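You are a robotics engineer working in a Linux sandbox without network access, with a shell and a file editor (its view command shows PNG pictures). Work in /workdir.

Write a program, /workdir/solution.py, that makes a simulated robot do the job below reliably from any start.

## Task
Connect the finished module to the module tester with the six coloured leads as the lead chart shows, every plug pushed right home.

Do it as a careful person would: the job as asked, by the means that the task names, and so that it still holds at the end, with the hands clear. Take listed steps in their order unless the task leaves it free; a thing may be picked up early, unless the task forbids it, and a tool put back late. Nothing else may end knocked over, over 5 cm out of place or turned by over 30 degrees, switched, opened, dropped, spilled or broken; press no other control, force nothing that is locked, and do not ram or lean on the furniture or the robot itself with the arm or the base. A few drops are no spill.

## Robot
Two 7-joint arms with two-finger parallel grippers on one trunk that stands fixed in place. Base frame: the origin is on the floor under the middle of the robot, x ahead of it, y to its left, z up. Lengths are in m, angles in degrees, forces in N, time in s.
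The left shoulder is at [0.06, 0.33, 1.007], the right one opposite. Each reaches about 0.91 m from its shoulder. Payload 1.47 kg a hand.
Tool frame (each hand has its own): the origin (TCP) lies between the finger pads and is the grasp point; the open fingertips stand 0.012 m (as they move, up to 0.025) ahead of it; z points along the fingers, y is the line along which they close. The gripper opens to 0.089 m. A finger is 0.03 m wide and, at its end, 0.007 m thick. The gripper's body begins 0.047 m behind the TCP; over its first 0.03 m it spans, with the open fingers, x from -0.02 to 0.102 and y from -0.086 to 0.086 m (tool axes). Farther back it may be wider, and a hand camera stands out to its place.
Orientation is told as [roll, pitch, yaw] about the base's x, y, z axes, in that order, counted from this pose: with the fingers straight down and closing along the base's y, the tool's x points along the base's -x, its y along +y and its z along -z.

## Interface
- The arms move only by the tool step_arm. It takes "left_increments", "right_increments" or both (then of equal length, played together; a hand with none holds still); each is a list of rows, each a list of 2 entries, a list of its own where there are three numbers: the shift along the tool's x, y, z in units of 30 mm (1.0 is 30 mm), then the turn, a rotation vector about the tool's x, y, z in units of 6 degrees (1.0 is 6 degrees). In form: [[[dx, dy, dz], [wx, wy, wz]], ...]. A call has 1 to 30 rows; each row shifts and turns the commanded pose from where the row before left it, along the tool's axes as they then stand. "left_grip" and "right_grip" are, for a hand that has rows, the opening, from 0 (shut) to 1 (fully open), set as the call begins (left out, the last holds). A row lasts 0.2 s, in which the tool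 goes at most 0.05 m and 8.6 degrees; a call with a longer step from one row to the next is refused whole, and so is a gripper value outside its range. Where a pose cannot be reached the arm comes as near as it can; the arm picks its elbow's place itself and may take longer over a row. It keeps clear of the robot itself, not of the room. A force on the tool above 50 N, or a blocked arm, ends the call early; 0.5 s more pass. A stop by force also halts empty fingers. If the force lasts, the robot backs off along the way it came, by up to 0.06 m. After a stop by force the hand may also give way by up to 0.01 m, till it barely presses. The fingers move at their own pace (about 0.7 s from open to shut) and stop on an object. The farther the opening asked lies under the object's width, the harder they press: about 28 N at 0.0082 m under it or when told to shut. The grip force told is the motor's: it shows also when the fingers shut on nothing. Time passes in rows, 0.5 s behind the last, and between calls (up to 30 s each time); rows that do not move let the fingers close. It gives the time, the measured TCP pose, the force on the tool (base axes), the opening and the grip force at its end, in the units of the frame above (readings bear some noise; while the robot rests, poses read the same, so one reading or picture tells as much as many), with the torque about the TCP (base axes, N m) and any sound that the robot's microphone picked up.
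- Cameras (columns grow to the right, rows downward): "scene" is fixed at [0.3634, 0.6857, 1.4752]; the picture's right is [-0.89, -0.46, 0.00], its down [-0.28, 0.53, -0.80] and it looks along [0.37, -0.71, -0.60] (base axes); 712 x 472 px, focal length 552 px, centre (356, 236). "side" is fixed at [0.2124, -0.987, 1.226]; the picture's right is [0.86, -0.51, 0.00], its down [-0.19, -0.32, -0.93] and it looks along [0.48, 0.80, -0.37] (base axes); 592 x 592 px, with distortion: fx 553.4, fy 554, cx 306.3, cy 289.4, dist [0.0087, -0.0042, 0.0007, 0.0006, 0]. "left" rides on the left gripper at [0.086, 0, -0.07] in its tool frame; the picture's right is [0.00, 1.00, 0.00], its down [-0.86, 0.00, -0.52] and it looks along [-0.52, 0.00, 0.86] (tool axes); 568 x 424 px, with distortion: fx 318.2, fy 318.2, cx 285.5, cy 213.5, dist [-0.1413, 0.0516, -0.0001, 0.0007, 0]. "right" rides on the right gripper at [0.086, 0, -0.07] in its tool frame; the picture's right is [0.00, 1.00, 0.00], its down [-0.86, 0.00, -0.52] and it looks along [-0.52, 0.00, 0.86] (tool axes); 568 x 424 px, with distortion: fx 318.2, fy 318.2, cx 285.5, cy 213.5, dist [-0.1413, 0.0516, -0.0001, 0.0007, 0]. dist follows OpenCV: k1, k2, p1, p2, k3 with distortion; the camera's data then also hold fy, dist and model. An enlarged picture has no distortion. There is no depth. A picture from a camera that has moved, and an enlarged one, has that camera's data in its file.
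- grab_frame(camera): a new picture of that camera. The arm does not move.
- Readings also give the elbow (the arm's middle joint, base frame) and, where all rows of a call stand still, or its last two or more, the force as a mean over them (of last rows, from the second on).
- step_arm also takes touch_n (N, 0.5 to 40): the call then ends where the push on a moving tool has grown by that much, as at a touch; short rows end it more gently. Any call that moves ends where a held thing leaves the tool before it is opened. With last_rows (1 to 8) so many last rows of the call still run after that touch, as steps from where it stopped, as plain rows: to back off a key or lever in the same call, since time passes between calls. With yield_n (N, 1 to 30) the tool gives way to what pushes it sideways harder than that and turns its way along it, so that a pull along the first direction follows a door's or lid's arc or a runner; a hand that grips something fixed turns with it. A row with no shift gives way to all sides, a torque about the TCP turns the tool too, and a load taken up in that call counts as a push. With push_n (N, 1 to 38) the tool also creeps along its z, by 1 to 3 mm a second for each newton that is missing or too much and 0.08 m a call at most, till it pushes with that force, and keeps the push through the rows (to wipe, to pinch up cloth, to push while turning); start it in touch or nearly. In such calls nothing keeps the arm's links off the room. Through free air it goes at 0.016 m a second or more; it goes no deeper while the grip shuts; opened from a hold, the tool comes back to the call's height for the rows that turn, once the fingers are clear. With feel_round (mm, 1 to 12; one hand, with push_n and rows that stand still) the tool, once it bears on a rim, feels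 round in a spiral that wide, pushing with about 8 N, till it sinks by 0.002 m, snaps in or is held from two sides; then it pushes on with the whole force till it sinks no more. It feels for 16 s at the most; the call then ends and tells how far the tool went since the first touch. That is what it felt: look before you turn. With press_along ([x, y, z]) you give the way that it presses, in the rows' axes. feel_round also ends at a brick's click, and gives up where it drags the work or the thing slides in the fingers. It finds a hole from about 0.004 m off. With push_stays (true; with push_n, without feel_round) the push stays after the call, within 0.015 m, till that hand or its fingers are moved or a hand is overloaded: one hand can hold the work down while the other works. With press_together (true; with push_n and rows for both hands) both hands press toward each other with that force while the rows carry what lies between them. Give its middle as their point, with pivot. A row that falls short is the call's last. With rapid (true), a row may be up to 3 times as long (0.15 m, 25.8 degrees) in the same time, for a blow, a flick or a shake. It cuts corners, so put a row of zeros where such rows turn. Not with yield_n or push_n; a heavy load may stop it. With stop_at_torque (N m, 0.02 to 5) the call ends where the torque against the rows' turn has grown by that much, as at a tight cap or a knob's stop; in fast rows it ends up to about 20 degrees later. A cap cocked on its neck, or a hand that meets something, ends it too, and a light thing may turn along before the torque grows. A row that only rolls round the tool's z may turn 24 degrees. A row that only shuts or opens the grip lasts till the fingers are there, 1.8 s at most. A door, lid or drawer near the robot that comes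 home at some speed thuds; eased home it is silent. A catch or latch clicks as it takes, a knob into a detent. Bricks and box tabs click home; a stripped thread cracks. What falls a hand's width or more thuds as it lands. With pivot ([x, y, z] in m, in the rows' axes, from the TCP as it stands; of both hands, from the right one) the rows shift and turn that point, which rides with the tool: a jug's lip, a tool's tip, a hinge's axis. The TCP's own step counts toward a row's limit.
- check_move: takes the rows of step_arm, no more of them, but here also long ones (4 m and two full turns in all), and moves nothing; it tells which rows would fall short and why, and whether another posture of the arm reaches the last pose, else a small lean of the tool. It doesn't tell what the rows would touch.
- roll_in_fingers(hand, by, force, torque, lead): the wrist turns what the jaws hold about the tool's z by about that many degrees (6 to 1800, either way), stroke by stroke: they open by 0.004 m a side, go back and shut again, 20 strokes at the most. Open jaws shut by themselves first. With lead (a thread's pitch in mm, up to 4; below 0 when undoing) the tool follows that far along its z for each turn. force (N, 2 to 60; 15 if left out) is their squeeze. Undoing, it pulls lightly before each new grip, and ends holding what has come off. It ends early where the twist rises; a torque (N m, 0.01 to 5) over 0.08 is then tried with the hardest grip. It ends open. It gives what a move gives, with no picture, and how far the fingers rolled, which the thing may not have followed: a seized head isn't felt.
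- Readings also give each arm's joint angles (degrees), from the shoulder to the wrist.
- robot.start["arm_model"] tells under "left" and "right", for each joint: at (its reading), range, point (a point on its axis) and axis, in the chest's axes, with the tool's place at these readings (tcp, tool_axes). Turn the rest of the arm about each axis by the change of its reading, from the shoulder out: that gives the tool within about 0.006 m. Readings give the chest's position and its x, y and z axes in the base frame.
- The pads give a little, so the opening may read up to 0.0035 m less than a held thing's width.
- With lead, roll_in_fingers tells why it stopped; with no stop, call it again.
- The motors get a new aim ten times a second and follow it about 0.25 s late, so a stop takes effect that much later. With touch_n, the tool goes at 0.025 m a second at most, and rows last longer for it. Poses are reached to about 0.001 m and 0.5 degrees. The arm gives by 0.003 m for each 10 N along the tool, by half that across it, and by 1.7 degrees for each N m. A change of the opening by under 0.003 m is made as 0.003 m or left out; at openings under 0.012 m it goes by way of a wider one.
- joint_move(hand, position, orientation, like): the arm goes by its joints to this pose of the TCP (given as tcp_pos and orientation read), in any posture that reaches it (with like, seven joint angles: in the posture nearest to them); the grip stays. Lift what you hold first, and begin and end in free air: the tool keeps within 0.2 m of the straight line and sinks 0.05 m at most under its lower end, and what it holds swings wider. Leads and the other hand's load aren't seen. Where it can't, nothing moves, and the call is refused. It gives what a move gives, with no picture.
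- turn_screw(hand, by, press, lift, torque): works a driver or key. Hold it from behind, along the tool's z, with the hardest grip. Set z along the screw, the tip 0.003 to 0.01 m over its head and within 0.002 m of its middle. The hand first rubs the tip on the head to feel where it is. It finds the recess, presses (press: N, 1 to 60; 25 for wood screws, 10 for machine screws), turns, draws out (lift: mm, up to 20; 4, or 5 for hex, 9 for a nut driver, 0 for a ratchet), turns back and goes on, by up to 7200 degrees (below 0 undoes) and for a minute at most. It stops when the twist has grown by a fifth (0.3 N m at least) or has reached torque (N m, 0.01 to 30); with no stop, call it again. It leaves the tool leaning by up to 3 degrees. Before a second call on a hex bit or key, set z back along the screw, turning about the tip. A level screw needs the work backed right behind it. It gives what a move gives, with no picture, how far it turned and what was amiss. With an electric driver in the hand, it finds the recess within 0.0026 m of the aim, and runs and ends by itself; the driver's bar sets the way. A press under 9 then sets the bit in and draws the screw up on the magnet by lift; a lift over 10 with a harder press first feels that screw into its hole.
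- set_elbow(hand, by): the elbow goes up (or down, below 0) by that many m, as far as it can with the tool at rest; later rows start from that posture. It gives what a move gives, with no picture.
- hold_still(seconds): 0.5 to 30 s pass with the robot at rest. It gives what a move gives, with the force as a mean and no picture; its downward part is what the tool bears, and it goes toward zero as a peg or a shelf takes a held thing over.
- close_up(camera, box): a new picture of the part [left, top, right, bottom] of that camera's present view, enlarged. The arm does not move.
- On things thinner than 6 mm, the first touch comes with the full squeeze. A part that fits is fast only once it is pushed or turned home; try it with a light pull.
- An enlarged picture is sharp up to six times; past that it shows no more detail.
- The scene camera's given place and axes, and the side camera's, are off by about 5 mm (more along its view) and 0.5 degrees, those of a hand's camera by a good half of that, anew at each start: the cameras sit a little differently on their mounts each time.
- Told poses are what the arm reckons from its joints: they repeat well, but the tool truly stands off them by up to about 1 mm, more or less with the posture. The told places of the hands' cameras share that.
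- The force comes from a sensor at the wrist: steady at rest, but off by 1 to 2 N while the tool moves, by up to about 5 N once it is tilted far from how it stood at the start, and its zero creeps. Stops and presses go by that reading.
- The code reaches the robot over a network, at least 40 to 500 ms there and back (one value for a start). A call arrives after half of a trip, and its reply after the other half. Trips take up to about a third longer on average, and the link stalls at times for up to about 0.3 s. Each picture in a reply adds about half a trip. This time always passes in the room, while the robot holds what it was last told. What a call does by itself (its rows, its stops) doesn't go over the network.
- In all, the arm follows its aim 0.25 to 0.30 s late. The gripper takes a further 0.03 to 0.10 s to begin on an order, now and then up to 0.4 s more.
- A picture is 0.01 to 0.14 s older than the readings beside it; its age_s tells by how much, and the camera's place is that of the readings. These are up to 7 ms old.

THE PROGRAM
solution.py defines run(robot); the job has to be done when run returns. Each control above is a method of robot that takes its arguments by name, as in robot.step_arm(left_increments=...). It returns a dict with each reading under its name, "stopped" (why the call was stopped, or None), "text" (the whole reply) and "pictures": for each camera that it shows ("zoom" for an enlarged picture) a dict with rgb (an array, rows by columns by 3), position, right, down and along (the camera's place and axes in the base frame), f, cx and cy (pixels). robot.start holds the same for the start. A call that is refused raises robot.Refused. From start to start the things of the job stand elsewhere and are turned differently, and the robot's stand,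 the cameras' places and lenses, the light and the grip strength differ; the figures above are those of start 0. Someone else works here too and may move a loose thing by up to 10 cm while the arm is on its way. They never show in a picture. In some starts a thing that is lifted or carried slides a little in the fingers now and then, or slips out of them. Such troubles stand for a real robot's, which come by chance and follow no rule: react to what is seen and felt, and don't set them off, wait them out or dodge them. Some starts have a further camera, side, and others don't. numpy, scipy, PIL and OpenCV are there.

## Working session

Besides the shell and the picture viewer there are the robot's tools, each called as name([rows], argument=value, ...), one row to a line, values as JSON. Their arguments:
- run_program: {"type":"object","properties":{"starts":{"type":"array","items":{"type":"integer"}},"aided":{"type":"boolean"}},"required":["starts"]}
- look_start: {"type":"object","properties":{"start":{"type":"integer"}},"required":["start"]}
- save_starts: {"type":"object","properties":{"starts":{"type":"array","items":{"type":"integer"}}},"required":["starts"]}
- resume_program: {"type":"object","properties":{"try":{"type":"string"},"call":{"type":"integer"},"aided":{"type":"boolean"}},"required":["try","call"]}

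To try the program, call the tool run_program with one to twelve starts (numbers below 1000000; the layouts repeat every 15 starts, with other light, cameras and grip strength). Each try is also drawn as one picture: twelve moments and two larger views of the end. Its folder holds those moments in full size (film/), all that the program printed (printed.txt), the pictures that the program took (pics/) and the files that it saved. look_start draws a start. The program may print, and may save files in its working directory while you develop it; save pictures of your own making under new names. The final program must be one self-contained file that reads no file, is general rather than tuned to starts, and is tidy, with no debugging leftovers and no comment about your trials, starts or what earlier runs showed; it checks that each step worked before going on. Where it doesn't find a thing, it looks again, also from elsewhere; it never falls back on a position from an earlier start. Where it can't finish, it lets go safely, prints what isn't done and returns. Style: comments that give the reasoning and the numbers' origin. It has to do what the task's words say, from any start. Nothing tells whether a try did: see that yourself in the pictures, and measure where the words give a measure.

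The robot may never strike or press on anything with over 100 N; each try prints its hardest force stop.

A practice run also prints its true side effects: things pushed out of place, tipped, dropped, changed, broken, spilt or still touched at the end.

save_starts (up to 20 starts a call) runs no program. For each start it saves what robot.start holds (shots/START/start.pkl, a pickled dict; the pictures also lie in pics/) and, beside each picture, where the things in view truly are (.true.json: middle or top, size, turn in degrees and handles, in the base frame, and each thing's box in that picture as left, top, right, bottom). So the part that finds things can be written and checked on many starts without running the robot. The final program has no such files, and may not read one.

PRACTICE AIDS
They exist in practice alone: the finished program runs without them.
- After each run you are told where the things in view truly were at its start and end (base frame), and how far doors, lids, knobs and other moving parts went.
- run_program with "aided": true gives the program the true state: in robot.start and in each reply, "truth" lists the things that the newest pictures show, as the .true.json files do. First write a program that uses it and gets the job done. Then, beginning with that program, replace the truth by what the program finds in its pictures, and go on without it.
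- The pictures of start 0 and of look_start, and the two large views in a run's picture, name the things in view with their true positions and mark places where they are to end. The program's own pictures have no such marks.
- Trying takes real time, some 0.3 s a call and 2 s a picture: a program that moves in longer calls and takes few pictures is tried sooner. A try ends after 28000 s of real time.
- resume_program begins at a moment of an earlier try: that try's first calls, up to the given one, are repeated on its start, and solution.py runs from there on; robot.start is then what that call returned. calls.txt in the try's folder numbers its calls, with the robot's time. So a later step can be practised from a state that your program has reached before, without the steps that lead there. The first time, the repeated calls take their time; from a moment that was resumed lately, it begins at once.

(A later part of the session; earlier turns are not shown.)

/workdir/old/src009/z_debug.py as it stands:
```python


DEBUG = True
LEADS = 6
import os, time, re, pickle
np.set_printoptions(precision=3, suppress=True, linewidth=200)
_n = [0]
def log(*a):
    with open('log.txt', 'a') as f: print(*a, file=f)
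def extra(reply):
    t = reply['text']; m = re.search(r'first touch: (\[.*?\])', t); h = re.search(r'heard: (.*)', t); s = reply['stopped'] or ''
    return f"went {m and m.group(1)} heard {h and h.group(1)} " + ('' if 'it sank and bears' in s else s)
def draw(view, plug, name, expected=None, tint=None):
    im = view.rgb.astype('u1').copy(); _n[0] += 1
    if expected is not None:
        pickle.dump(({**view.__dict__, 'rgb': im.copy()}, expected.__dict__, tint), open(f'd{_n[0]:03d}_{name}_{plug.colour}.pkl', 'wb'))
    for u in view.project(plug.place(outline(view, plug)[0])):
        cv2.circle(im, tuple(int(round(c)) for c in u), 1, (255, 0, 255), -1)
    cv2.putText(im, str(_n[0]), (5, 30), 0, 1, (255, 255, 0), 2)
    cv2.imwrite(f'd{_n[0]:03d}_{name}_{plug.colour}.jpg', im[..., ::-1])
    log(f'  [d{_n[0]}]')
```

View /workdir/v/m.png

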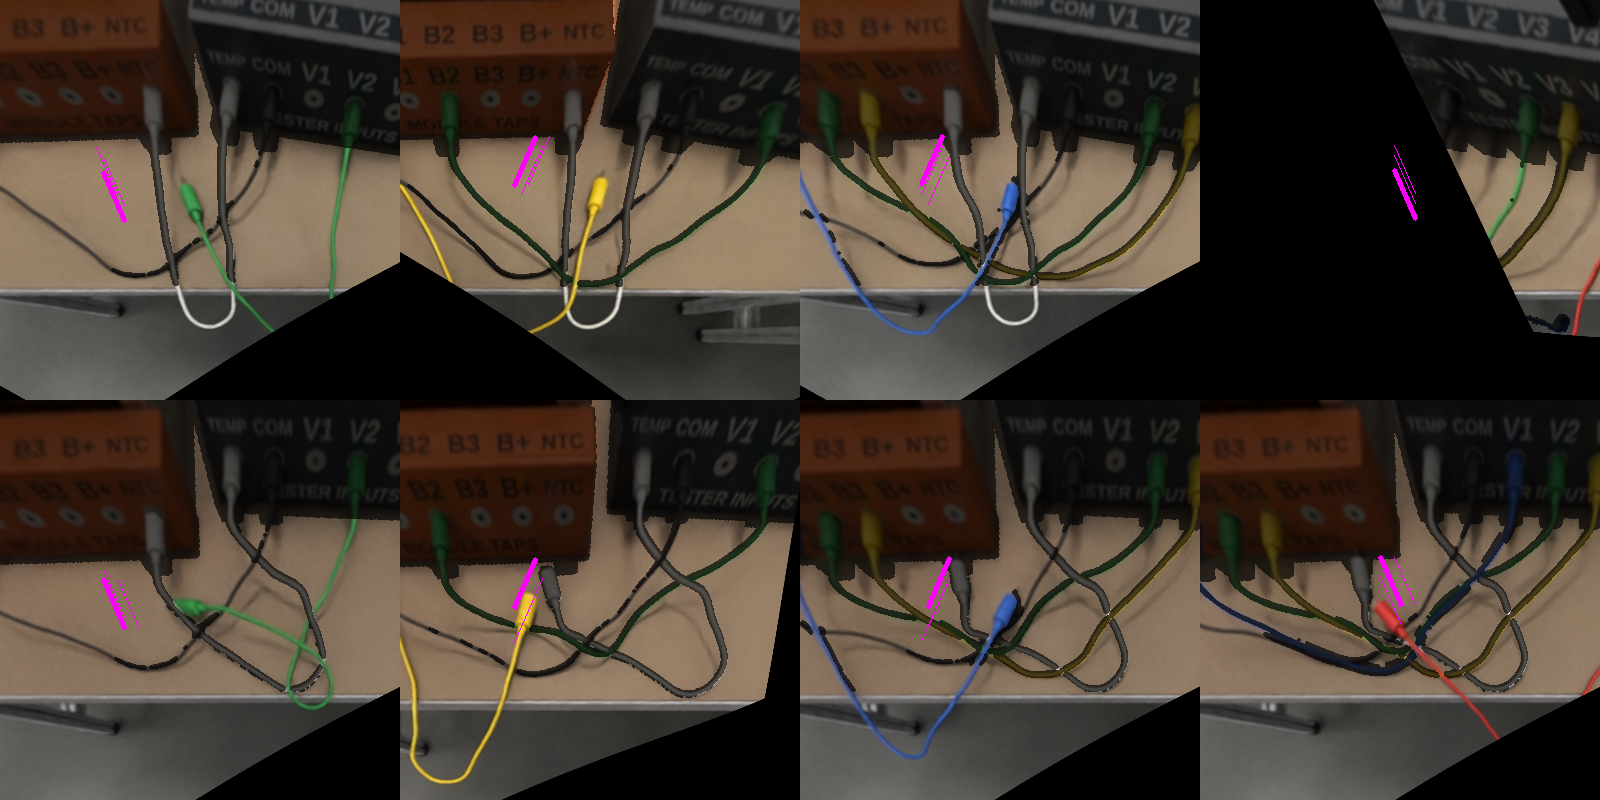

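```bash
cd /workdir && ls && wc -l src/*.py && cat mk.sh && cat src/a_base.py
```

```text
at.py
dev.py
dv.py
lay.py
lay2.py
layouts.pkl
lg.py
lib0.py
mk.sh
mont.py
old
pics
runs
shots
solution.py
src
start0
t1.py
t10.py
t11.py
t12.py
t2.py
t3.py
t4.py
t5.py
t6.py
t7.py
t8.py
t9.py
top.py
v
  245 src/a_base.py
  120 src/b_boxes.py
  286 src/c_plugs.py
  227 src/d_plan.py
  580 src/e_job.py
   20 src/t_survey.py
   49 src/z_debug.py
 1527 total
cat src/a_base.py src/b_boxes.py src/c_plugs.py src/d_plan.py src/e_job.py src/z_debug.py > solution.py; python -m pyflakes solution.py 2>/dev/null; python -c "import solution"
"""Connect the battery module to the module tester with the six test leads."""
from collections import Counter
from contextlib import suppress
from functools import cached_property
from itertools import chain, islice, permutations, product

import cv2
import numpy as np
from scipy.optimize import least_squares
from scipy.spatial.transform import Rotation

# The lead chart: colour -> (module socket, tester socket).
CHART = {"black": ("B-", "COM"), "blue": ("B1", "V1"), "green": ("B2", "V2"),
         "yellow": ("B3", "V3"), "red": ("B+", "V4"), "white": ("NTC", "TEMP")}
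# The socket labels as printed on the two fronts, from left to right.
LABELS = {"module": ("B-", "B1", "B2", "B3", "B+", "NTC"),
          "tester": ("TEMP", "COM", "V1", "V2", "V3", "V4")}

# Sizes of the equipment (m), measured in calibrated close pictures.
PITCH = 0.038            # from socket to socket
SOCKET_HEIGHT = 0.045    # socket axis over the bench
RING_RADIUS, HOLE_RADIUS = 0.009, 0.0025
PLUG_RADIUS = 0.0075
BODY_HALF = 0.015        # the plug's body is 30 mm long; its middle is the plug's origin
PIN_TIP = 0.031          # the pin stands 16 mm out of the body

WIDE_OPEN = 0.089
UP = np.array([0.0, 0.0, 1.0])
FINGERS_DOWN = np.diag([-1.0, 1.0, -1.0])


class Trouble(Exception):
    """A step did not work; whoever catches this looks again or gives up."""


class Stuck(Trouble):
    """Nothing was found that could be done, so doing the same again will hardly help."""


def heading(yaw):
    return np.array([np.cos(np.radians(yaw)), np.sin(np.radians(yaw)), 0.0])


def bearing(vector):
    return np.degrees(np.arctan2(vector[1], vector[0]))


def wrap(angle, middle=0.0):
    return (angle - middle + 180.0) % 360.0 - 180.0 + middle


def pose(position, yaw, tilt, lean=0.0):
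    """A hand pose. Yaw is not wrapped, so it also tells which way round the wrist is wound.

    At a positive tilt the fingers point along the yaw's heading and the camera trails low; lean
    turns the hand about that heading.
    """
    return np.array([*position, yaw, tilt, lean])


def axes_of(hand_pose):
    yaw, tilt, lean = hand_pose[3:]
    return Rotation.from_euler("ZXY", [yaw, lean, -tilt], degrees=True).as_matrix() @ FINGERS_DOWN


def pose_from(position, turn, near_yaw):
    """The hand pose that is turned so from the one with the fingers straight down."""
    yaw, lean, pitch = turn.as_euler("ZXY", degrees=True)
    return pose(position, wrap(yaw, near_yaw), -pitch, lean)


def shifted(hand_pose, shift):
    return hand_pose + np.r_[shift, 0.0, 0.0, 0.0]


class View:
    """One picture with its camera, corrected by the camera's offset on its mount."""

    def __init__(self, picture, offset, bench_tint=None):
        self.rgb, self.bench_tint = picture["rgb"].astype(np.float32), bench_tint
        told = Rotation.from_matrix(np.column_stack([picture[k] for k in ("right", "down", "along")]))
        self.at = picture["position"] + told.apply(offset[:3])
        self.axes = (told * Rotation.from_rotvec(offset[3:])).as_matrix()
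        self.focal = np.array([picture["f"], picture.get("fy", picture["f"])])
        self.centre = np.array([picture["cx"], picture["cy"]])
        self.dist = np.array(picture.get("dist", np.zeros(5)), float)

    def project(self, points):
        """Pixels of points; what lies behind the camera or far outside its view lands off the picture."""
        local = (np.asarray(points) - self.at) @ self.axes
        x, y = np.moveaxis(local[..., :2] / np.maximum(local[..., 2:], 1e-4), -1, 0)
        k1, k2, p1, p2, k3 = self.dist
        r2 = np.minimum(x * x + y * y, 2.0)
        radial = 1 + r2 * (k1 + r2 * (k2 + r2 * k3))
        bent = np.stack([x * radial + 2 * p1 * x * y + p2 * (r2 + 2 * x * x),
                         y * radial + 2 * p2 * x * y + p1 * (r2 + 2 * y * y)], -1)
        return np.clip(bent * self.focal + self.centre, -5000, 5000)

    def sample(self, pixels, image=None):
        image = self.rgb if image is None else image
        return cv2.remap(image, np.float32(pixels), None, cv2.INTER_LINEAR)

    @cached_property
    def colours(self):
        return colour_maps(self)

    @cached_property
    def soft(self):
        """The picture for finding edges: the root evens out light and shade, and hue counts
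        threefold, since shadows have edges but no hue."""
        soft = np.sqrt(cv2.GaussianBlur(self.rgb, (0, 0), 1.2))
        return soft + 2 * (soft - soft.mean(-1, keepdims=True))


class Arm:
    """One arm, with the pose it was last sent to and the calibration of its camera."""

    # Elbow up, clear of the bench, wrist wound so that it can turn freely toward the middle.
    PARK_JOINTS = [-17, -13, 0, 125, 0, 68, -137]

    def __init__(self, robot, name):
        self.robot, self.name = robot, name
        self.side = 1 if name == "left" else -1
        self.shoulder = np.array(robot.start["chest position"]) + robot.start["arm_model"][name]["point"][0]
        self.park_pose = pose([0.45, 0.45 * self.side, 1.0], 60 * self.side, 0)
        self.camera_offset = np.zeros(6)
        self.bench_tint = None                     # as this arm's camera sees it
        self.reply = robot.start
        self.aim = self.measured(0.0)
        self.parked = False
        self.first_picture = robot.start["pictures"][name]
        self.mount = {key: (self.first_picture[key] - self.aim[:3] * (key == "position")) @ axes_of(self.aim)
                      for key in ("position", "right", "down", "along")}

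    def read(self, what):
        return self.reply[f"{self.name}_{what}"]

    def measured(self, near_yaw):
        turn = Rotation.from_euler("xyz", self.read("orientation"), degrees=True)
        return pose_from(self.read("tcp_pos"), turn, near_yaw)

    def trace(self, path, step, turn):
        """The poses, one a row, from the present aim through the path's corners."""
        poses = [self.aim]
        for corner in path:
            change = corner - poses[-1]
            count = max(np.linalg.norm(change[:3]) / step, np.linalg.norm(change[3:]) / turn, 1)
            poses += list(np.linspace(poses[-1], corner, int(np.ceil(count)) + 1)[1:])
        return poses

    @staticmethod
    def rows(poses):
        """Rows for step_arm: shifts in units of 30 mm, turns in units of 6 degrees."""
        rows = []
        for a, b in zip(poses, poses[1:]):
            turn = Rotation.from_matrix(axes_of(a).T @ axes_of(b)).as_rotvec(degrees=True)
            rows.append([((b - a)[:3] @ axes_of(a) / 0.03).tolist(), (turn / 6).tolist()])
        return rows

    def reaches(self, hand_pose):
        """A quick test from the link lengths: the wrist lies 0.247 m behind the TCP and 0.076 m off
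        the tool's axis, and gets 0.64 m from the shoulder."""
        fingers = axes_of(hand_pose)[:, 2]
        wrist = hand_pose[:3] - 0.247 * fingers - self.shoulder
        along = wrist @ fingers
        return np.hypot(along, np.linalg.norm(wrist - along * fingers) - 0.076) < 0.637

    def drawn_in(self, hand_pose):
        """The pose, moved toward the shoulder as far as is needed to bring it within reach."""
        inward = -heading(bearing(hand_pose[:3] - self.shoulder))
        nearer = (shifted(hand_pose, step * inward) for step in np.arange(0, 0.3, 0.01))
        return next(filter(self.reaches, nearer), hand_pose)

    def wound(self, yaw, position):
        """This yaw as the wrist reaches it from the park posture. Its end stop lies some 30 degrees
        to the inside of the line from the shoulder."""
        return wrap(yaw, bearing(position - self.shoulder) + 152 * self.side)

    def can_follow(self, path):
        rows = self.rows(self.trace(path, 0.6, 40.0))
        try:
            return "every row is in reach" in self.robot.check_move(**{f"{self.name}_increments": rows})["text"]
        except self.robot.Refused:
            return False

    def send(self, poses, **options):
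        """One call of step_arm. Later rows count from the pose then read, so errors do not add up."""
        self.parked = False
        try:
            self.reply = self.robot.step_arm(**{f"{self.name}_increments": self.rows([self.aim, *poses])}, **options)
        except self.robot.Refused as refusal:
            raise Trouble(f"the {self.name} arm refused a move: {refusal}")
        self.aim = self.measured((self.aim[3] + poses[-1][3]) / 2)

    def go(self, *path, step=0.04, opening=None, settle=0, **options):
        """Follow the path, then rest for so many rows. Tells whether the whole of it was run."""
        poses = self.trace([*path, *[path[-1]] * settle], step, 7.0)
        if opening is not None:
            options[f"{self.name}_grip"] = opening / WIDE_OPEN
        while len(poses) > 1:
            self.send(poses[1:31], **options)
            # The arm gives 3 mm for each 10 N, so only a larger miss means that it fell short.
            give = 0.005 + 0.0004 * np.linalg.norm(self.read("ft_force"))
            miss = self.aim - poses[:31][-1]
            if self.reply["stopped"] or np.linalg.norm(miss[:3]) > give or np.abs(miss[3:]).max() > 3:
                return False
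            poses = self.trace(poses[31:], 1.001 * step, 7.01)
        return True

    def must_go(self, *path, **options):
        if not self.go(*path, **options):
            raise Trouble(f"the {self.name} arm did not get there ({self.reply['stopped'] or 'out of reach'})")

    def grip(self, opening):
        self.go(self.aim, opening=opening)
        return self.read("width")

    def reset_posture(self):
        """From a place well clear of the bench: go by the joints to the known park posture."""
        try:
            self.reply = self.robot.joint_move(hand=self.name, position=self.park_pose[:3].tolist(),
                                               orientation=[0, 0, float(self.park_pose[3])], like=self.PARK_JOINTS)
        except self.robot.Refused as refusal:
            raise Trouble(f"the {self.name} arm cannot be parked: {refusal}")
        self.aim = self.measured(self.park_pose[3])
        self.parked = True

    def picture(self, box=None):
        if box is None:
            return self.robot.grab_frame(camera=self.name)["pictures"][self.name]
        return self.robot.close_up(camera=self.name, box=box)["pictures"]["zoom"]

    def look(self):
        return View(self.picture(), self.camera_offset, self.bench_tint)

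    def look_at(self, point, radius):
        """An enlarged picture of what lies within radius of a point."""
        axes = axes_of(self.aim)
        camera = View({**self.first_picture, **{key: axes @ self.mount[key] for key in ("right", "down", "along")},
                       "position": self.aim[:3] + axes @ self.mount["position"]}, self.camera_offset)
        size = np.array(camera.rgb.shape[1::-1])
        half = min(radius * camera.focal[0] / np.linalg.norm(point - camera.at), size[1] / 2 - 1)
        middle = np.clip(camera.project(point), half, size - half)
        box = np.r_[middle - half, middle + half].astype(int).tolist()
        return View(self.picture(box), self.camera_offset, self.bench_tint)
```

```bash
cd /workdir && cat src/e_job.py
```

```text
# ---------------------------------------------------------------- the job

KINDS = ("module", "tester")
OTHER = {"module": "tester", "tester": "module"}
SLACK = 0.38             # two plugs of a lead may be so far apart without pulling the cord taut
TRAIL = 0.22             # a plug that is dragged by the cord trails at least so far behind the other
SNAG = 7                 # N: well over a dragged lead's pull, under the 9 that unseat a plug
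FEEL = 10                # N: brings a pin two thirds of the way in, and does not twist the plug if the pin misses
PUSHES = (13, 21, 26, 26)   # N: a plug snaps home at about 16, and slides in the fingers from about 30
SIDE_STIFFNESS = 1500    # N/m of the outstretched arm across a push
OUT = 0.0015             # a plug that stands out more is not home; before it snaps it stands out 3 mm or more


class Job:
    def __init__(self, robot):
        self.arms = [Arm(robot, "left"), Arm(robot, "right")]
        self.station = None
        self.loose = {colour: [] for colour in CHART}        # the plugs on the bench, as last seen
        self.last_seen = {}                                  # colour -> where to look first for a lost plug
        self.doubted = []                                    # what passed for a plug from afar, but not from close by
        self.cords = None                                    # a map of the cords, from the last look down
        self.failures = Counter()                            # (end, hold, backward) -> failed tries since a move worked
        self.done = set()                                    # the (colour, kind of box) that were seen right home

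    # ------------------------------------------------------------ getting about

    def route(self, arm, target):
        """An empty hand's way to a pose; large turns are made over the bench's front, where the wrist is free."""
        if np.linalg.norm((target - arm.aim)[:3]) < 0.04 and np.abs(target - arm.aim)[3:].max() < 15:
            return [target]
        start, over = (arm.drawn_in(shifted(at, max(self.station.top + TRAVEL_HEIGHT - at[2], 0) * UP))
                       for at in (arm.aim, target))
        if abs(target[3] - start[3]) < 40:
            return [start, over, target]
        front = [np.r_[min(at[0], self.station.lane + 0.05), at[1:]] for at in (start, over)]
        return [start, *front, over, target]

    def park(self, arm):
        """Out of the other arm's way, and back into the known posture, from which the arm drifts as it works."""
        for nudge in ((0, 0, 0), (-0.04, 0, 0.04), (0, 0.06 * arm.side, 0.04), (-0.06, 0.06 * arm.side, 0.06)):
            if arm.parked:
                return
            if any(nudge):
                arm.go(shifted(arm.aim, nudge))
            arm.go(*self.route(arm, arm.park_pose))
            # A move by the joints may sink by 50 mm, so it has to begin well over the boxes.
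            if arm.aim[2] > self.station.top + TRAVEL_HEIGHT + 0.02:
                with suppress(Trouble):
                    arm.reset_posture()
            if not arm.parked: log('  NOTE park', nudge, arm.aim, arm.read('joint angles'), arm.reply['stopped'])
        if not arm.parked:
            raise Trouble(f"the {arm.name} arm cannot be parked")

    def give_room(self, arm=None):
        for other in self.arms:
            if other is not arm:
                self.park(other)

    def go_to(self, arm, target, opening):
        """Bring an empty hand to a pose; if its posture does not allow that, once more from the known one."""
        self.give_room(arm)
        if not arm.go(*self.route(arm, target), opening=opening, settle=2):
            log('  NOTE go_to', arm.aim, target, arm.read('joint angles'), arm.reply['stopped'])
            self.park(arm)
            arm.must_go(*self.route(arm, target), opening=opening, settle=2)

    # ------------------------------------------------------------ looking

    def set_up(self):
        for arm in self.arms:
            arm.reset_posture()
        boxes = []
        for arm, kind in zip(self.arms, KINDS):
            box = measure_box(arm, kind)
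            boxes.append(box)
            # Most of what lies right before a box is bare bench.
            back, across = np.meshgrid(np.arange(0.02, 0.12, 0.004), np.arange(-0.1, 0.1, 0.004))
            arm.must_go(pose(box.middle - 0.12 * box.inward + 0.16 * UP, box.yaw, 0), settle=1)
            view = arm.look()
            patch = box.middle - back[..., None] * box.inward + across[..., None] * box.left - SOCKET_HEIGHT * UP
            arm.bench_tint = np.median(tint_and_light(view.sample(view.project(patch)))[0], axis=(0, 1))
            arm.must_go(arm.park_pose)
            arm.reset_posture()
        self.station = Station(*boxes)

    def bench_map(self, arm, view, middle, half_size, height=PLUG_RADIUS):
        middle = np.array([*middle[:2], self.station.top + height])
        return BenchMap(view, self.station.hidden(view, arm), middle, half_size)

    def look_down(self, place, turn=0):
        """Look down on a part of the bench, and note the cords there. Gives the view and its map."""
        # The arm on that side does it, but near the middle one that is already out will do.
        arm = min(self.arms, key=lambda arm: abs(place[1] - arm.shoulder[1]) + 0.25 * arm.parked)
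        yaw = bearing(place - arm.shoulder) + turn * arm.side
        self.go_to(arm, arm.drawn_in(pose([*(place - 0.08 * heading(yaw))[:2], self.station.top + 0.24], yaw, 8)), WIDE_OPEN)
        view = arm.look()
        self.cords = self.bench_map(arm, view, place, 0.2, 0.025)      # near the boxes they hang about so high
        return view, self.bench_map(arm, view, place, 0.2)

    def survey(self, place, turn=0):
        """Note the loose plugs on a part of the bench."""
        view, bench = self.look_down(place, turn)
        for colour in filter(self.open_ends, CHART):
            seen = [p for p in self.loose[colour] if not bench.shows(p)]
            for score, rough in bench.plugs(colour):
                plug, quality = fit_plug([view], rough, (0.006, 0.004, 0.0005, 12, 2))
                plug.trust = score + quality / 2 - 0.4 * any(plug.is_near(p, 0.015) for p in self.doubted)
                log('  seen', colour, plug.centre, round(plug.yaw), round(score, 2), round(quality, 2), true(plug))
                if plug.trust > 1.1 and bench.shows(plug) and self.station.clearance(plug.centre) > 0.004:
                    seen = [p for p in seen if not plug.is_near(p, 0.014)] + [plug]
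            self.loose[colour] = sorted(seen, key=lambda p: -p.trust - 0.3 * p.fresh)[:len(self.open_ends(colour))]
        return bench

    def places_to_search(self):
        """Views that between them cover the bench before and beside the boxes."""
        module, tester = self.station.boxes.values()
        return [box.middle + inward * box.inward + side * across * box.left
                for box, side in ((module, 1), (tester, -1))
                for inward, across in ((-0.09, -0.03), (-0.03, 0.24), (0.17, 0.24))]

    def find(self, colour):
        """The lead's loose plugs; if some are missing, look where they should be, then all over, from two sides."""
        near = self.last_seen.get(colour, self.station.gap)
        places = [near] + sorted(self.places_to_search(), key=lambda place: np.linalg.norm(place - near))
        for turn, place in product((0, 50), places):
            if len(self.loose[colour]) == len(self.open_ends(colour)):
                break
            self.survey(place, turn)
        return self.loose[colour]

    def look_closely(self, grip):
        """From two sides, which shows how high it lies and how it is tilted: the plug as it lies now, or None."""
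        arm, expected = grip.arm, grip.plug
        side = grip.side_view(self.station)
        views = []
        if side is not None and arm.can_follow([*self.route(arm, side), grip.hover]):
            self.go_to(arm, side, LOOK_OPENING)
            views.append(arm.look_at(expected.centre, 0.06))
            arm.must_go(grip.hover, settle=2)
        else:
            self.go_to(arm, grip.hover, LOOK_OPENING)
        views.append(arm.look_at(expected.centre, 0.06))
        bench = self.bench_map(arm, views[-1], expected.centre, 0.06)
        plug, quality = place_plug(views, expected, [p for _, p in bench.plugs(expected.colour)])
        log('  hover', len(views), 'q', round(quality, 2), 'moved', (plug.centre - expected.centre) @ expected.axes * 1000, round(wrap(plug.yaw - expected.yaw)), 'rise', round(plug.rise, 1), 'z', round((plug.centre[2] - self.station.top) * 1000, 1), true(plug))
        draw(views, plug, 'hover', expected, [p for _, p in bench.plugs(expected.colour)])
        return plug if quality > 0.5 and filling(views[-1], plug) > 0.35 else None

    def check_hold(self, grip):
        """Measure how the plug now sits in the fingers, and correct the grip by it."""
        arm = grip.arm
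        expected = Plug(grip.plug.colour, arm.aim[:3] + axes_of(arm.aim) @ grip.held, arm.aim[3], arm.aim[4] - grip.tilt)
        view = arm.look_at(expected.centre, 0.04)
        plug, quality = place_held_plug(view, expected)
        slid = (plug.centre - expected.centre) @ expected.axes
        log('  in hand', slid * 1000, 'rise', round(plug.rise - expected.rise, 1), 'yaw', round(plug.yaw - expected.yaw, 1), 'q', round(quality, 2), arm.read('width'), true(plug))
        draw([view], plug, 'hand', expected)
        if quality < 0.6 or slid[0] < -0.004 or abs(plug.rise - expected.rise) > 10:
            raise Trouble(f"the {plug.colour} plug sits badly in the fingers")
        grip.note(plug)

    def check_socket(self, arm, colour, kind):
        """Find the socket's hole between the fingers, and give the plug's home as this posture of the arm has it."""
        box, home = self.station.boxes[kind], self.station.home(colour, kind)
        socket = home.centre + BODY_HALF * home.along
        view = arm.look_at(socket, 0.04)
        rays = find_rings(view, socket, box.left, 0.018, 0.016, 0.0003, reach=0.006, least=0.75) - view.at
        offsets = view.at + rays * (socket[2] - view.at[2]) / rays[:, 2:] - socket
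        draw([view], home, 'socket', home)
        log('  socket', offsets @ home.axes * 1000)
        if len(offsets) != 1:
            return home
        if np.linalg.norm(offsets[0]) > 0.004:               # more than the arm errs: the box has slid
            self.station.boxes[kind] = Box(kind, box.middle + offsets[0], box.yaw)
            return self.station.home(colour, kind)
        return home.moved(np.array([0, offsets[0] @ box.left, 0, 0, 0]))

    def gap_at(self, arm, home):
        """How far a plug stands out from home; None if it is not in its socket.

        The hand is turned aside, so that its camera looks down nearly along the box's front.
        """
        target = arm.drawn_in(pose(home.centre + 0.12 * UP, home.yaw + 60 * arm.side, 0))
        if np.linalg.norm((target - arm.aim)[:3]) < 0.1 and arm.aim[2] > target[2] - 0.01:
            arm.must_go(target, opening=LOOK_OPENING, settle=2)
        else:
            self.go_to(arm, target, LOOK_OPENING)
        view = arm.look_at(home.centre, 0.05)
        plug = slide_plug(view, home, np.arange(-0.016, 0.004, 0.0004), np.linspace(-0.003, 0.003, 13))
        plug, quality = fit_plug([view], plug, (0.001, 0.001, 0.0005, 1.5, 1.5), rough=False)
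        gap = (home.centre - plug.centre) @ home.along
        log('  seat', home.colour, 'gap', round(gap * 1000, 2), 'q', round(quality, 2), 'fill', round(filling(view, plug), 2), true(plug))
        draw([view], plug, 'seat', home)
        return gap if quality > 0.45 and filling(view, plug) > 0.3 else None

    # ------------------------------------------------------------ handling

    def neighbours(self, plug):
        return [other for other in chain(*self.loose.values()) if other is not plug]

    def take(self, grip):
        """From the hover: go down until the fingertips are past the plug's axis or meet the bench, and grip."""
        arm = grip.arm
        arm.must_go(grip.hover, opening=grip.opening)
        arm.must_go(shifted(grip.grasp, -0.024 * grip.down), settle=1)
        if arm.go(shifted(grip.grasp, -0.004 * grip.down), step=0.004, touch_n=3):
            arm.go(shifted(grip.grasp, 0.001 * grip.down), step=0.001, touch_n=2)
        short = (grip.grasp - arm.aim)[:3] @ grip.down
        arm.go(shifted(arm.aim, -0.0005 * grip.down))
        # The pads give a little; a cord caught with the plug would add 4 mm.
        if short < 0.0065 and -0.003 < arm.grip(0.0) - grip.thickness < 0.0015:
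            log('  took: short', round(short * 1000, 1), arm.read('width'))
            grip.note(grip.plug)
            return
        log('  missed: short', round(short * 1000, 1), arm.read('width'))
        arm.grip(grip.opening + 0.003)
        arm.go(grip.hover)
        raise Trouble(f"the {grip.plug.colour} plug was not gripped cleanly")

    def pick_up(self, grip, goal):
        """Go over the plug, look again, and take it. Gives the grip as it was made."""
        arm, colour = grip.arm, grip.plug.colour
        plug = self.look_closely(grip)
        self.loose[colour].remove(grip.plug)
        if plug is None or not plug.is_near(grip.plug, 0.025):
            # If one plug has moved, the other may have too.
            self.loose[colour] = []
            self.doubted += [grip.plug] * (plug is None)
            raise Trouble(f"the {colour} plug is not where it was seen")
        self.loose[colour].append(plug)
        options = grips(self.station, [arm], plug, [grip.hold], self.neighbours(plug), margin=0.002)
        for other in sorted(options, key=lambda other: abs(other.tilt - grip.tilt) + 2 * abs(other.lean)):
            path = other.backward == grip.backward and abs(other.yaw - grip.yaw) < 45 and other.carry(self.station, goal)
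            if (path and self.station.room([arm.aim, other.hover], hand_hull(LOOK_OPENING)) > 0.002
                    and arm.can_follow([other.hover, other.grasp, *path])):
                self.take(other)
                self.loose[colour].remove(plug)
                other.path = path
                return other
        raise Trouble(f"the {colour} plug needs another grip")

    def carry(self, grip, *path, **options):
        arm = grip.arm
        if not arm.go(*path, touch_n=SNAG, **options):
            raise Trouble(f"the {grip.plug.colour} plug did not get there ({arm.reply['stopped'] or 'out of reach'})")
        if arm.read("width") < 0.65 * grip.thickness:
            raise Trouble(f"the {grip.plug.colour} plug slipped out of the fingers")

    def lay_down(self, grip, goal):
        """Lower the held plug onto the bench, let go and draw the hand up."""
        arm = grip.arm
        down = grip.hand_at(goal)
        if arm.go(shifted(down, 0.012 * UP), touch_n=SNAG / 2):
            arm.go(shifted(down, -0.001 * UP), step=0.002, touch_n=2)
< truncated lines 257-306 >
...((colour, kind))
        self.push_home(grip, home)

    def make_sure(self, arm, colour, kind):
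        """Look at a plug in its socket, and push it again as long as it stands out."""
        self.done.discard((colour, kind))
        for tries_left in (2, 1, 0):
            home = self.station.home(colour, kind)
            gap = self.gap_at(arm, home)
            if gap is not None and gap < OUT:
                self.done.add((colour, kind))
                return
            self.station.seated.discard((colour, kind))
            if gap is None:
                self.last_seen[colour] = home.centre - 0.06 * home.along
                raise Trouble(f"the {colour} plug is not in the {kind}")
            options = grips(self.station, [arm], home.moved(np.array([-gap, 0, 0, 0, 0])), ["rear"], margin=0.002)
            self.station.seated.add((colour, kind))
            if not (options and tries_left):
                raise Trouble(f"the {colour} plug is not right home in the {kind}")
            self.go_to(arm, options[0].hover, options[0].opening)
            self.take(options[0])
            self.push_home(options[0], home)

    def let_go(self, grip):
        """After a mishap: lay down what the hand may still hold, if possible at a free place close by, and get clear."""
        arm = grip.arm
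        centre = arm.aim[:3] + axes_of(arm.aim) @ grip.held
        x = self.station.lane if self.station.clearance(centre) < 0.06 and centre[0] < self.station.lane + 0.12 else centre[0]
        goal = Plug(grip.plug.colour, [max(x, self.station.lane), centre[1], self.station.top + PLUG_RADIUS],
                    grip.plug.yaw + arm.aim[3] - grip.yaw)
        if arm.read("width") > 0.003:
            over = (centre[2] - goal.centre[2]) * UP
            near = self.free_places(goal, centre, lambda y: 0.3 * abs(y - centre[1]) if abs(y - centre[1]) < 0.06 else np.inf)
            goal = next((place for place in near if place.is_near(goal, 0.08)
                         and self.station.room([arm.aim, grip.hand_at(place, over), grip.hand_at(place)], hand_hull(grip.opening)) > 0.002
                         and arm.can_follow([grip.hand_at(place, over), grip.hand_at(place)])), goal)
            log('  let go at', goal.centre, round(goal.yaw))
            arm.go(grip.hand_at(goal, over), touch_n=1.5 * SNAG)
            self.lay_down(grip, Plug(goal.colour, [*(arm.aim[:3] + axes_of(arm.aim) @ grip.held)[:2], goal.centre[2]],
                                     grip.plug.yaw + arm.aim[3] - grip.yaw))
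        self.loose[goal.colour] = []
        self.last_seen[goal.colour] = goal.centre

    def move(self, plug, end, goals=None):
        """Bring the plug of this end to the first of the resting places that an arm can manage, or,
        if none are given, into its socket. Tells whether there was a way."""
        colour, kind = plug.colour, None if goals else end
        self.last_seen[colour] = plug.centre
        if not plug.fresh:                   # forget it, so that it is looked for before anything is planned
            self.loose[colour].remove(plug)
            return True
        found = grips(self.station, self.arms, plug, ["rear"] if kind else ["body", "cone", "pin"], self.neighbours(plug))
        found = sorted((g for g in found if self.failures[end, g.hold, g.backward] < 2),
                       key=lambda g: self.failures[end, g.hold, g.backward])
        if not found:
            return False
        ways = ((grip, goal, path) for goal in goals or [self.station.home(colour, end)]
                for grip in found if (path := grip.carry(self.station, goal)))
        for grip, goal, path in islice(ways, 12):
            arm = grip.arm
            self.give_room(arm)
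            if arm.can_follow([*self.route(arm, grip.hover), grip.grasp, *path]):
                break
            log('  cannot', arm.name, grip.backward, grip.tilt, grip.lean, round(grip.yaw))
        else:
            return False
        log(f"@{max(a.reply['clock'] for a in self.arms):.0f}s", plug.colour, (plug.centre - self.station.gap)[:2], round(plug.yaw), '->', kind or ((goal.centre - self.station.gap)[:2], round(goal.yaw), round(1000 * goal.room)), arm.name, grip.hold, 'back' if grip.backward else 'fwd', grip.tilt, grip.lean)
        self.failures[end, grip.hold, grip.backward] += 1    # until it has worked
        grip = self.pick_up(grip, goal)
        # Cords are springy and brush each other, so any plug may shift from here on.
        for other in chain(*self.loose.values()):
            other.fresh = False
        for other in self.loose[colour]:
            pull = other.centre - goal.centre
            if np.linalg.norm(pull) > TRAIL + 0.1:           # it will be dragged along
                other.centre, other.trust = goal.centre + pull * (TRAIL + 0.1) / np.linalg.norm(pull), 1.2
        try:
            if kind:
                self.plug_in(grip, kind)
            else:
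                self.carry(grip, *grip.path[:-1])
                goal.fresh = False
                self.lay_down(grip, goal)
        except Trouble:
            if (colour, kind) not in self.station.seated:
                self.let_go(grip)
            raise
        self.failures.clear()
        if kind:
            self.make_sure(arm, colour, kind)
        self.park(arm)
        return True

    # ------------------------------------------------------------ what to do next

    def open_ends(self, colour):
        return [kind for kind in KINDS if (colour, kind) not in self.station.seated]

    def ends(self, colour):
        """Which loose plug goes to which box: the left one to the module, so that the cord gets no loop."""
        plugs, kinds = list(self.find(colour)), self.open_ends(colour)
        if len(plugs) < len(kinds):
            raise Stuck(f"a plug of the {colour} lead was not found")
        if len(plugs) == 2:
            a, b = plugs
            side_by_side = a.is_near(b, 0.1) and a.along @ b.along > 0.7
            plugs.sort(key=lambda p: -p.centre @ (a.axes[:, 1] if side_by_side else heading(90)))
        return dict(zip(kinds, plugs))

    def free_places(self, plug, partner, cost, look_near=None):
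        """Resting places, the best first: with room from the other cords, and at a y that costs little.

        The cost is told as the room (m) that it is worth. Up to 30 mm count; nearer to the boxes than
        70 mm, a plug that swings round gets hard to take.
        """
        if look_near is not None:
            self.look_down(np.array([self.station.lane, look_near, self.station.top]))
        room, given = self.cords.room_for(plug.colour), []

        def worth(place):
            place.room = self.cords.least_along(room, place, -0.021, BODY_HALF)
            return min(place.room, 0.03) - 0.15 * max(0.07 - self.station.clearance(place.centre), 0) - cost(place.centre[1])

        places = [place for place in self.station.resting_places(plug.colour, partner) if cost(place.centre[1]) < np.inf
                  and not any(place.is_near(other, 0.045) for other in self.neighbours(plug))]
        for place in sorted(places, key=worth, reverse=True):
            if not any(place.is_near(other, 0.009) for other in given):
                given.append(place)
                yield place

    def is_handy(self, place, home):
        """Whether a plug that lay there could be taken and put into its socket."""
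        return any(grip.carry(self.station, home) for grip in grips(self.station, self.arms, place, ["rear"]))

    def clear_the_way(self, colour):
        """Move other leads' plugs out from where this lead's cord will lie. Tells whether it moved one."""
        left, right = (self.station.home(colour, kind).centre for kind in KINDS)
        for other in CHART:
            if other == colour or len(self.open_ends(other)) < 2 or not any(
                    right[1] - 0.045 < p.centre[1] < left[1] + 0.045 and p.centre[0] < left[0] for p in self.loose[other]):
                continue
            ends = self.ends(other)
            side = np.sign(np.mean([p.centre[1] for p in ends.values()]) - (left[1] + right[1]) / 2)
            edge = left[1] + 0.07 if side > 0 else right[1] - 0.07
            # The end that belongs on that side goes first, and farthest.
            for kind, plug in sorted(ends.items(), key=lambda end: side * KINDS.index(end[0])):
                wanted = side * max(side * self.station.home(other, kind).centre[1] - 0.04, side * edge)
                places = self.free_places(plug, ends[OTHER[kind]].centre, look_near=wanted,
                                          cost=lambda y: 0.3 * abs(y - wanted) if side * (y - edge) > 0 else np.inf)
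                if side * (wanted - plug.centre[1]) > 0.025 and self.move(plug, kind, places):
                    return True
        return False

    def hand_over(self, kind, ends, homes):
        """The lead lies off to one side: bring this end to the middle, where both arms reach.

        It has to lie well inside the other end's socket. The other plug trails after it, and must
        not be drawn under the plugs that are seated on that side.
        """
        side = 1 if kind == "tester" else -1
        outermost = max(side * self.station.home(*end).centre[1] for end in self.station.seated or [(ends[kind].colour, kind)])

        def cost(y):
            if side * (homes[OTHER[kind]].centre[1] - y) < 0.03:
                return np.inf
            return 0.05 * abs(y) + 0.2 * max(outermost + 0.06 - TRAIL - side * y, 0)

        places = self.free_places(ends[kind], ends[OTHER[kind]].centre, cost, self.station.gap[1] + 0.04 * side)
        return self.move(ends[kind], kind, (place for place in islice(places, 30) if self.is_handy(place, homes[kind]))) \
            or self.move(ends[kind], kind, self.free_places(ends[kind], ends[OTHER[kind]].centre, cost))

    def lay_handy(self, kind, ends, homes):
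        """Lay a plug where it can be taken for its socket: on its own side of the other end, and within the cord's reach."""
        side = 1 if kind == "module" else -1
        plug, home, partner = ends[kind], homes[kind], ends.get(OTHER[kind], homes[OTHER[kind]]).centre
        middle = (plug.centre[1] + home.centre[1]) / 2

        def cost(y):
            return 0.05 * abs(y - middle) if 0.03 < side * (y - partner[1]) < SLACK - 0.07 else np.inf

        return self.move(plug, kind, (place for place in self.free_places(plug, partner, cost, middle)
                                      if not place.is_near(plug, 0.01) and self.is_handy(place, home)))

    def advance(self, colour):
        """Make one move toward connecting a lead."""
        ends, homes = self.ends(colour), {kind: self.station.home(colour, kind) for kind in KINDS}

        def span(kind):
            """How far the other loose plug would lie from this end's socket, on its own side."""
            side = 1 if kind == "tester" else -1
            other = ends.get(OTHER[kind])
            if other is None:
                return 0.1
            return np.linalg.norm(other.centre - homes[kind].centre) * (side * (other.centre - homes[kind].centre)[1] > 0.015)

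        # First an end that does not drag the other about; then the one nearer the robot, else the
        # other's cord would be laid across it.
        ready = sorted((kind for kind in ends if 0 < span(kind) < SLACK),
                       key=lambda kind: (span(kind) > TRAIL + 0.03, ends[kind].centre[0]))
        for kind in ready:
            if self.move(ends[kind], kind) or self.lay_handy(kind, ends, homes):
                return
        if not ready:
            for kind in sorted(ends, key=lambda kind: -abs(ends[kind].centre[1] - homes[kind].centre[1])):
                if self.hand_over(kind, ends, homes):
                    return
        raise Stuck(f"no plug of the {colour} lead can be taken")

    def connect(self, colour):
        """Work on one lead until both its plugs are in, or nothing helps."""
        self.failures.clear()
        stuck = 0
        for _ in range(30):
            if not self.open_ends(colour) or stuck == 2:
                return
            try:
                self.clear_the_way(colour) or self.advance(colour)
            except Trouble as trouble:
                print(f"Looking again: {trouble}."[:90]); log('  TROUBLE', trouble)
                if isinstance(trouble, Stuck):
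                    stuck += 1
                    self.loose[colour] = []
                    self.failures.clear()

    def order(self):
        """The leads before the boxes first, from the middle outward; of two that cross, the upper one first."""
        overlaps = Counter()
        for place in self.places_to_search():
            bench = self.survey(place)
            overlaps.update({pair: bench.lies_over(*pair) for pair in permutations(TINTS, 2)})
        waiting = sorted(CHART, key=lambda colour: np.mean(
            [abs(p.centre[1] - self.station.gap[1]) for p in self.loose[colour]] or [1.0]))
        # The lead with the shortest span ends up inside the other cords' arcs, so it must precede them.
        order = [min(CHART, key=lambda c: np.linalg.norm(np.subtract(*[self.station.home(c, k).centre for k in KINDS])))]
        waiting.remove(order[0])
        order.append(waiting.pop(0))
        # The clearest place to hand a plug over lies before the module's innermost free socket, so
        # that socket's lead comes last. The tester's side goes first, while its front is still empty.
        last = min(waiting, key=lambda colour: self.station.home(colour, "module").centre[1])
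        waiting.sort(key=lambda c: (c == last, any(p.centre[1] > self.station.gap[1] for p in self.loose[c])))
        while waiting:
            free = [c for c in waiting if all(overlaps[o, c] <= overlaps[c, o] + 3 for o in waiting)]
            order.append((free or waiting)[0])
            waiting.remove(order[-1])
        return order

    def inspect(self):
        """Go along the sockets once more: later work may have pulled at a cord."""
        for arm, kind in zip(self.arms, KINDS):
            for colour in sorted(CHART, key=lambda colour: self.station.home(colour, kind).centre[1]):
                if (colour, kind) in self.station.seated:
                    try:
                        self.make_sure(arm, colour, kind)
                    except Trouble as trouble:
                        print(f"Looking again: {trouble}."); log('  TROUBLE', trouble)

    def work(self):
        self.set_up()
        order = self.order()
        for _ in range(3):
            for colour in order:
                self.connect(colour)
            log('@0s inspect')
            self.inspect()
            if len(self.done) == 2 * len(CHART):
                break
        self.give_room()


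def run(robot):
    job = Job(robot)
    start_debug(robot)
    job.work()
    print("done:", len(job.done), job.arms[0].reply["clock"], job.arms[1].reply["clock"])
```

```bash
cd /workdir && sed -n 250,312p src/e_job.py; cat src/z_debug.py
```

```text
    def lay_down(self, grip, goal):
        """Lower the held plug onto the bench, let go and draw the hand up."""
        arm = grip.arm
        down = grip.hand_at(goal)
        if arm.go(shifted(down, 0.012 * UP), touch_n=SNAG / 2):
            arm.go(shifted(down, -0.001 * UP), step=0.002, touch_n=2)
        log('  laid', round((arm.aim - down)[2] * 1000, 1), bool(arm.reply['stopped']))
        arm.grip(grip.opening + 0.004)
        arm.go(shifted(arm.aim, HOVER * UP))
        self.loose[goal.colour].append(goal)

    def press(self, grip, home, force, rows, aside=(0, 0, 0), **options):
        """Push along the socket's axis. Gives how far the plug is still from home, by the hand's place."""
        arm = grip.arm
        arm.send([shifted(arm.aim, aside)] * rows, push_n=force,
                 press_along=(home.along @ axes_of(arm.aim)).tolist(), **options)
        short = (grip.hand_at(home) - arm.aim)[:3] @ home.axes
        log(f'  press {force}: short', short * 1000, extra(arm.reply), np.array(arm.read('ft_force')) @ home.axes)
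        return short[0]

    def push_home(self, grip, home):
        """With the pin in its hole: push until the plug snaps home, ease off, let go and draw the fingers up.

        The arm is stiffest along its length, so a push also loads the pin from the side, which
        would jam it. Each stage therefore gives way to the side load that is to be expected.
        """
        arm, given = grip.arm, np.zeros(3)
        for force in PUSHES:
            load = np.array(arm.read("ft_force"))
            push = -load @ home.along
            aside = (load + push * home.along) * force / max(push, PUSHES[0]) / SIDE_STIFFNESS
            given += aside
            self.press(grip, home, force, 10, aside)
            if "heard: snap" in arm.reply["text"]:
                break
        self.press(grip, home, 1, 8, -given)     # else the arm, which has given by 10 mm, would spring forward
        arm.grip(grip.opening + 0.002)
        back = shifted(arm.aim, -0.002 * home.along)
        arm.must_go(back, shifted(back, 0.03 * UP), step=0.015)
        arm.go(arm.drawn_in(pose([*arm.aim[:2], home.centre[2] + 0.12], arm.aim[3], 5)))

    def plug_in(self, grip, kind):
        arm, colour = grip.arm, grip.plug.colour
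        pin = PIN_TIP - BODY_HALF
        self.carry(grip, *grip.path[:-2], settle=2)
        self.check_hold(grip)
        home = self.station.home(colour, kind)
        self.carry(grip, grip.hand_at(home, -(pin + 0.02) * home.along), settle=2)
        home = self.check_socket(arm, colour, kind)
        self.carry(grip, grip.hand_at(home, -(pin + 0.003) * home.along), step=0.004, settle=2)
        short = self.press(grip, home, FEEL, 3, feel_round=4)
        if DEBUG: draw([arm.look_at(home.centre, 0.04)], Plug(home.colour, arm.aim[:3] + axes_of(arm.aim) @ grip.held, home.yaw), 'felt')
        if short > 0.0105:                   # a pin that bears on the front is 16 mm short
            arm.go(shifted(arm.aim, -0.03 * home.along), step=0.003, touch_n=2 * SNAG)
            raise Trouble(f"the {colour} plug did not go into the {kind}")
        self.station.seated.add((colour, kind))
        self.push_home(grip, home)

    def make_sure(self, arm, colour, kind):
        """Look at a plug in its socket, and push it again as long as it stands out."""
        self.done.discard((colour, kind))
        for tries_left in (2, 1, 0):


DEBUG = True
import os, time, re, pickle
np.set_printoptions(precision=3, suppress=True, linewidth=200)
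_n = [0]; _truth = [None]
def start_debug(robot):
    class Spy:
        def __init__(s, f): s.f = f
        def __call__(s, **k):
            r = s.f(**k)
            if r.get('truth') is not None and r.get('pictures'): _truth[0] = r['truth']
            if 'heard:' in r['text'] and 'push_n' not in k: log('  NOTE heard', re.search(r'heard: (.*)', r['text']).group(1), r['clock'])
            return r
    for n in ('grab_frame', 'close_up', 'step_arm'):
        try: setattr(robot, n, Spy(getattr(robot, n)))
        except Exception as e: log('nospy', e)
def true_of(plug):
    t = _truth[0]
    if not t: return None
    if isinstance(t, dict): t = t.get('things', [])
    c = [x for x in t if x['name'] == plug.colour + ' test plug']
    if not c: return None
    x = min(c, key=lambda x: np.linalg.norm(np.array(x['centre']) - plug.centre))
    return x if np.linalg.norm(np.array(x['centre']) - plug.centre) < 0.04 else None
def true(plug):
    x = true_of(plug)
    if x is None: return ''
    return f"TRUE {((np.array(x['centre']) - plug.centre - 0.003 * plug.along) @ plug.axes * 1000).round(1)} {round(wrap(x['yaw'] + 90 - plug.yaw))} tilt {x.get('tilt')} vs {round(plug.rise)}"
def log(*a):
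    with open('log.txt', 'a') as f: print(*a, file=f)
def extra(reply):
    t = reply['text']; m = re.search(r'first touch: (\[.*?\])', t); h = re.search(r'heard: (.*)', t); s = reply['stopped'] or ''
    return (f"went {m.group(1)} " if m else '') + f"heard {h and h.group(1)} " + ('' if 'it sank and bears' in s else s)
def draw(views, plug, name, expected=None, more=None):
    _n[0] += 1; ims = []
    if expected is not None:
        keep = ('at', 'axes', 'focal', 'centre', 'dist', 'bench_tint')
        pickle.dump(([{**{k: getattr(v, k) for k in keep}, 'rgb': v.rgb.astype('u1')} for v in views], expected.__dict__, [p.__dict__ for p in more or []], true_of(plug)), open(f'd{_n[0]:03d}_{name}_{plug.colour}.pkl', 'wb'))
    for view in views:
        im = view.rgb.astype('u1').copy()
        for u in view.project(plug.place(outline(view, plug)[0])):
            cv2.circle(im, tuple(int(round(c)) for c in u), 1, (255, 0, 255), -1)
        cv2.putText(im, str(_n[0]), (5, 30), 0, 1, (255, 255, 0), 2)
        ims.append(cv2.resize(im, (im.shape[1] * 424 // im.shape[0], 424)))
    im = np.hstack([i[:, i.shape[1] // 4:-i.shape[1] // 4] for i in ims]) if len(ims) > 1 else ims[0]
    cv2.putText(im, str(_n[0]), (5, 30), 0, 1, (255, 255, 0), 2)
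    cv2.imwrite(f'd{_n[0]:03d}_{name}_{plug.colour}.jpg', im[..., ::-1])
    log(f'  [d{_n[0]}]')
```

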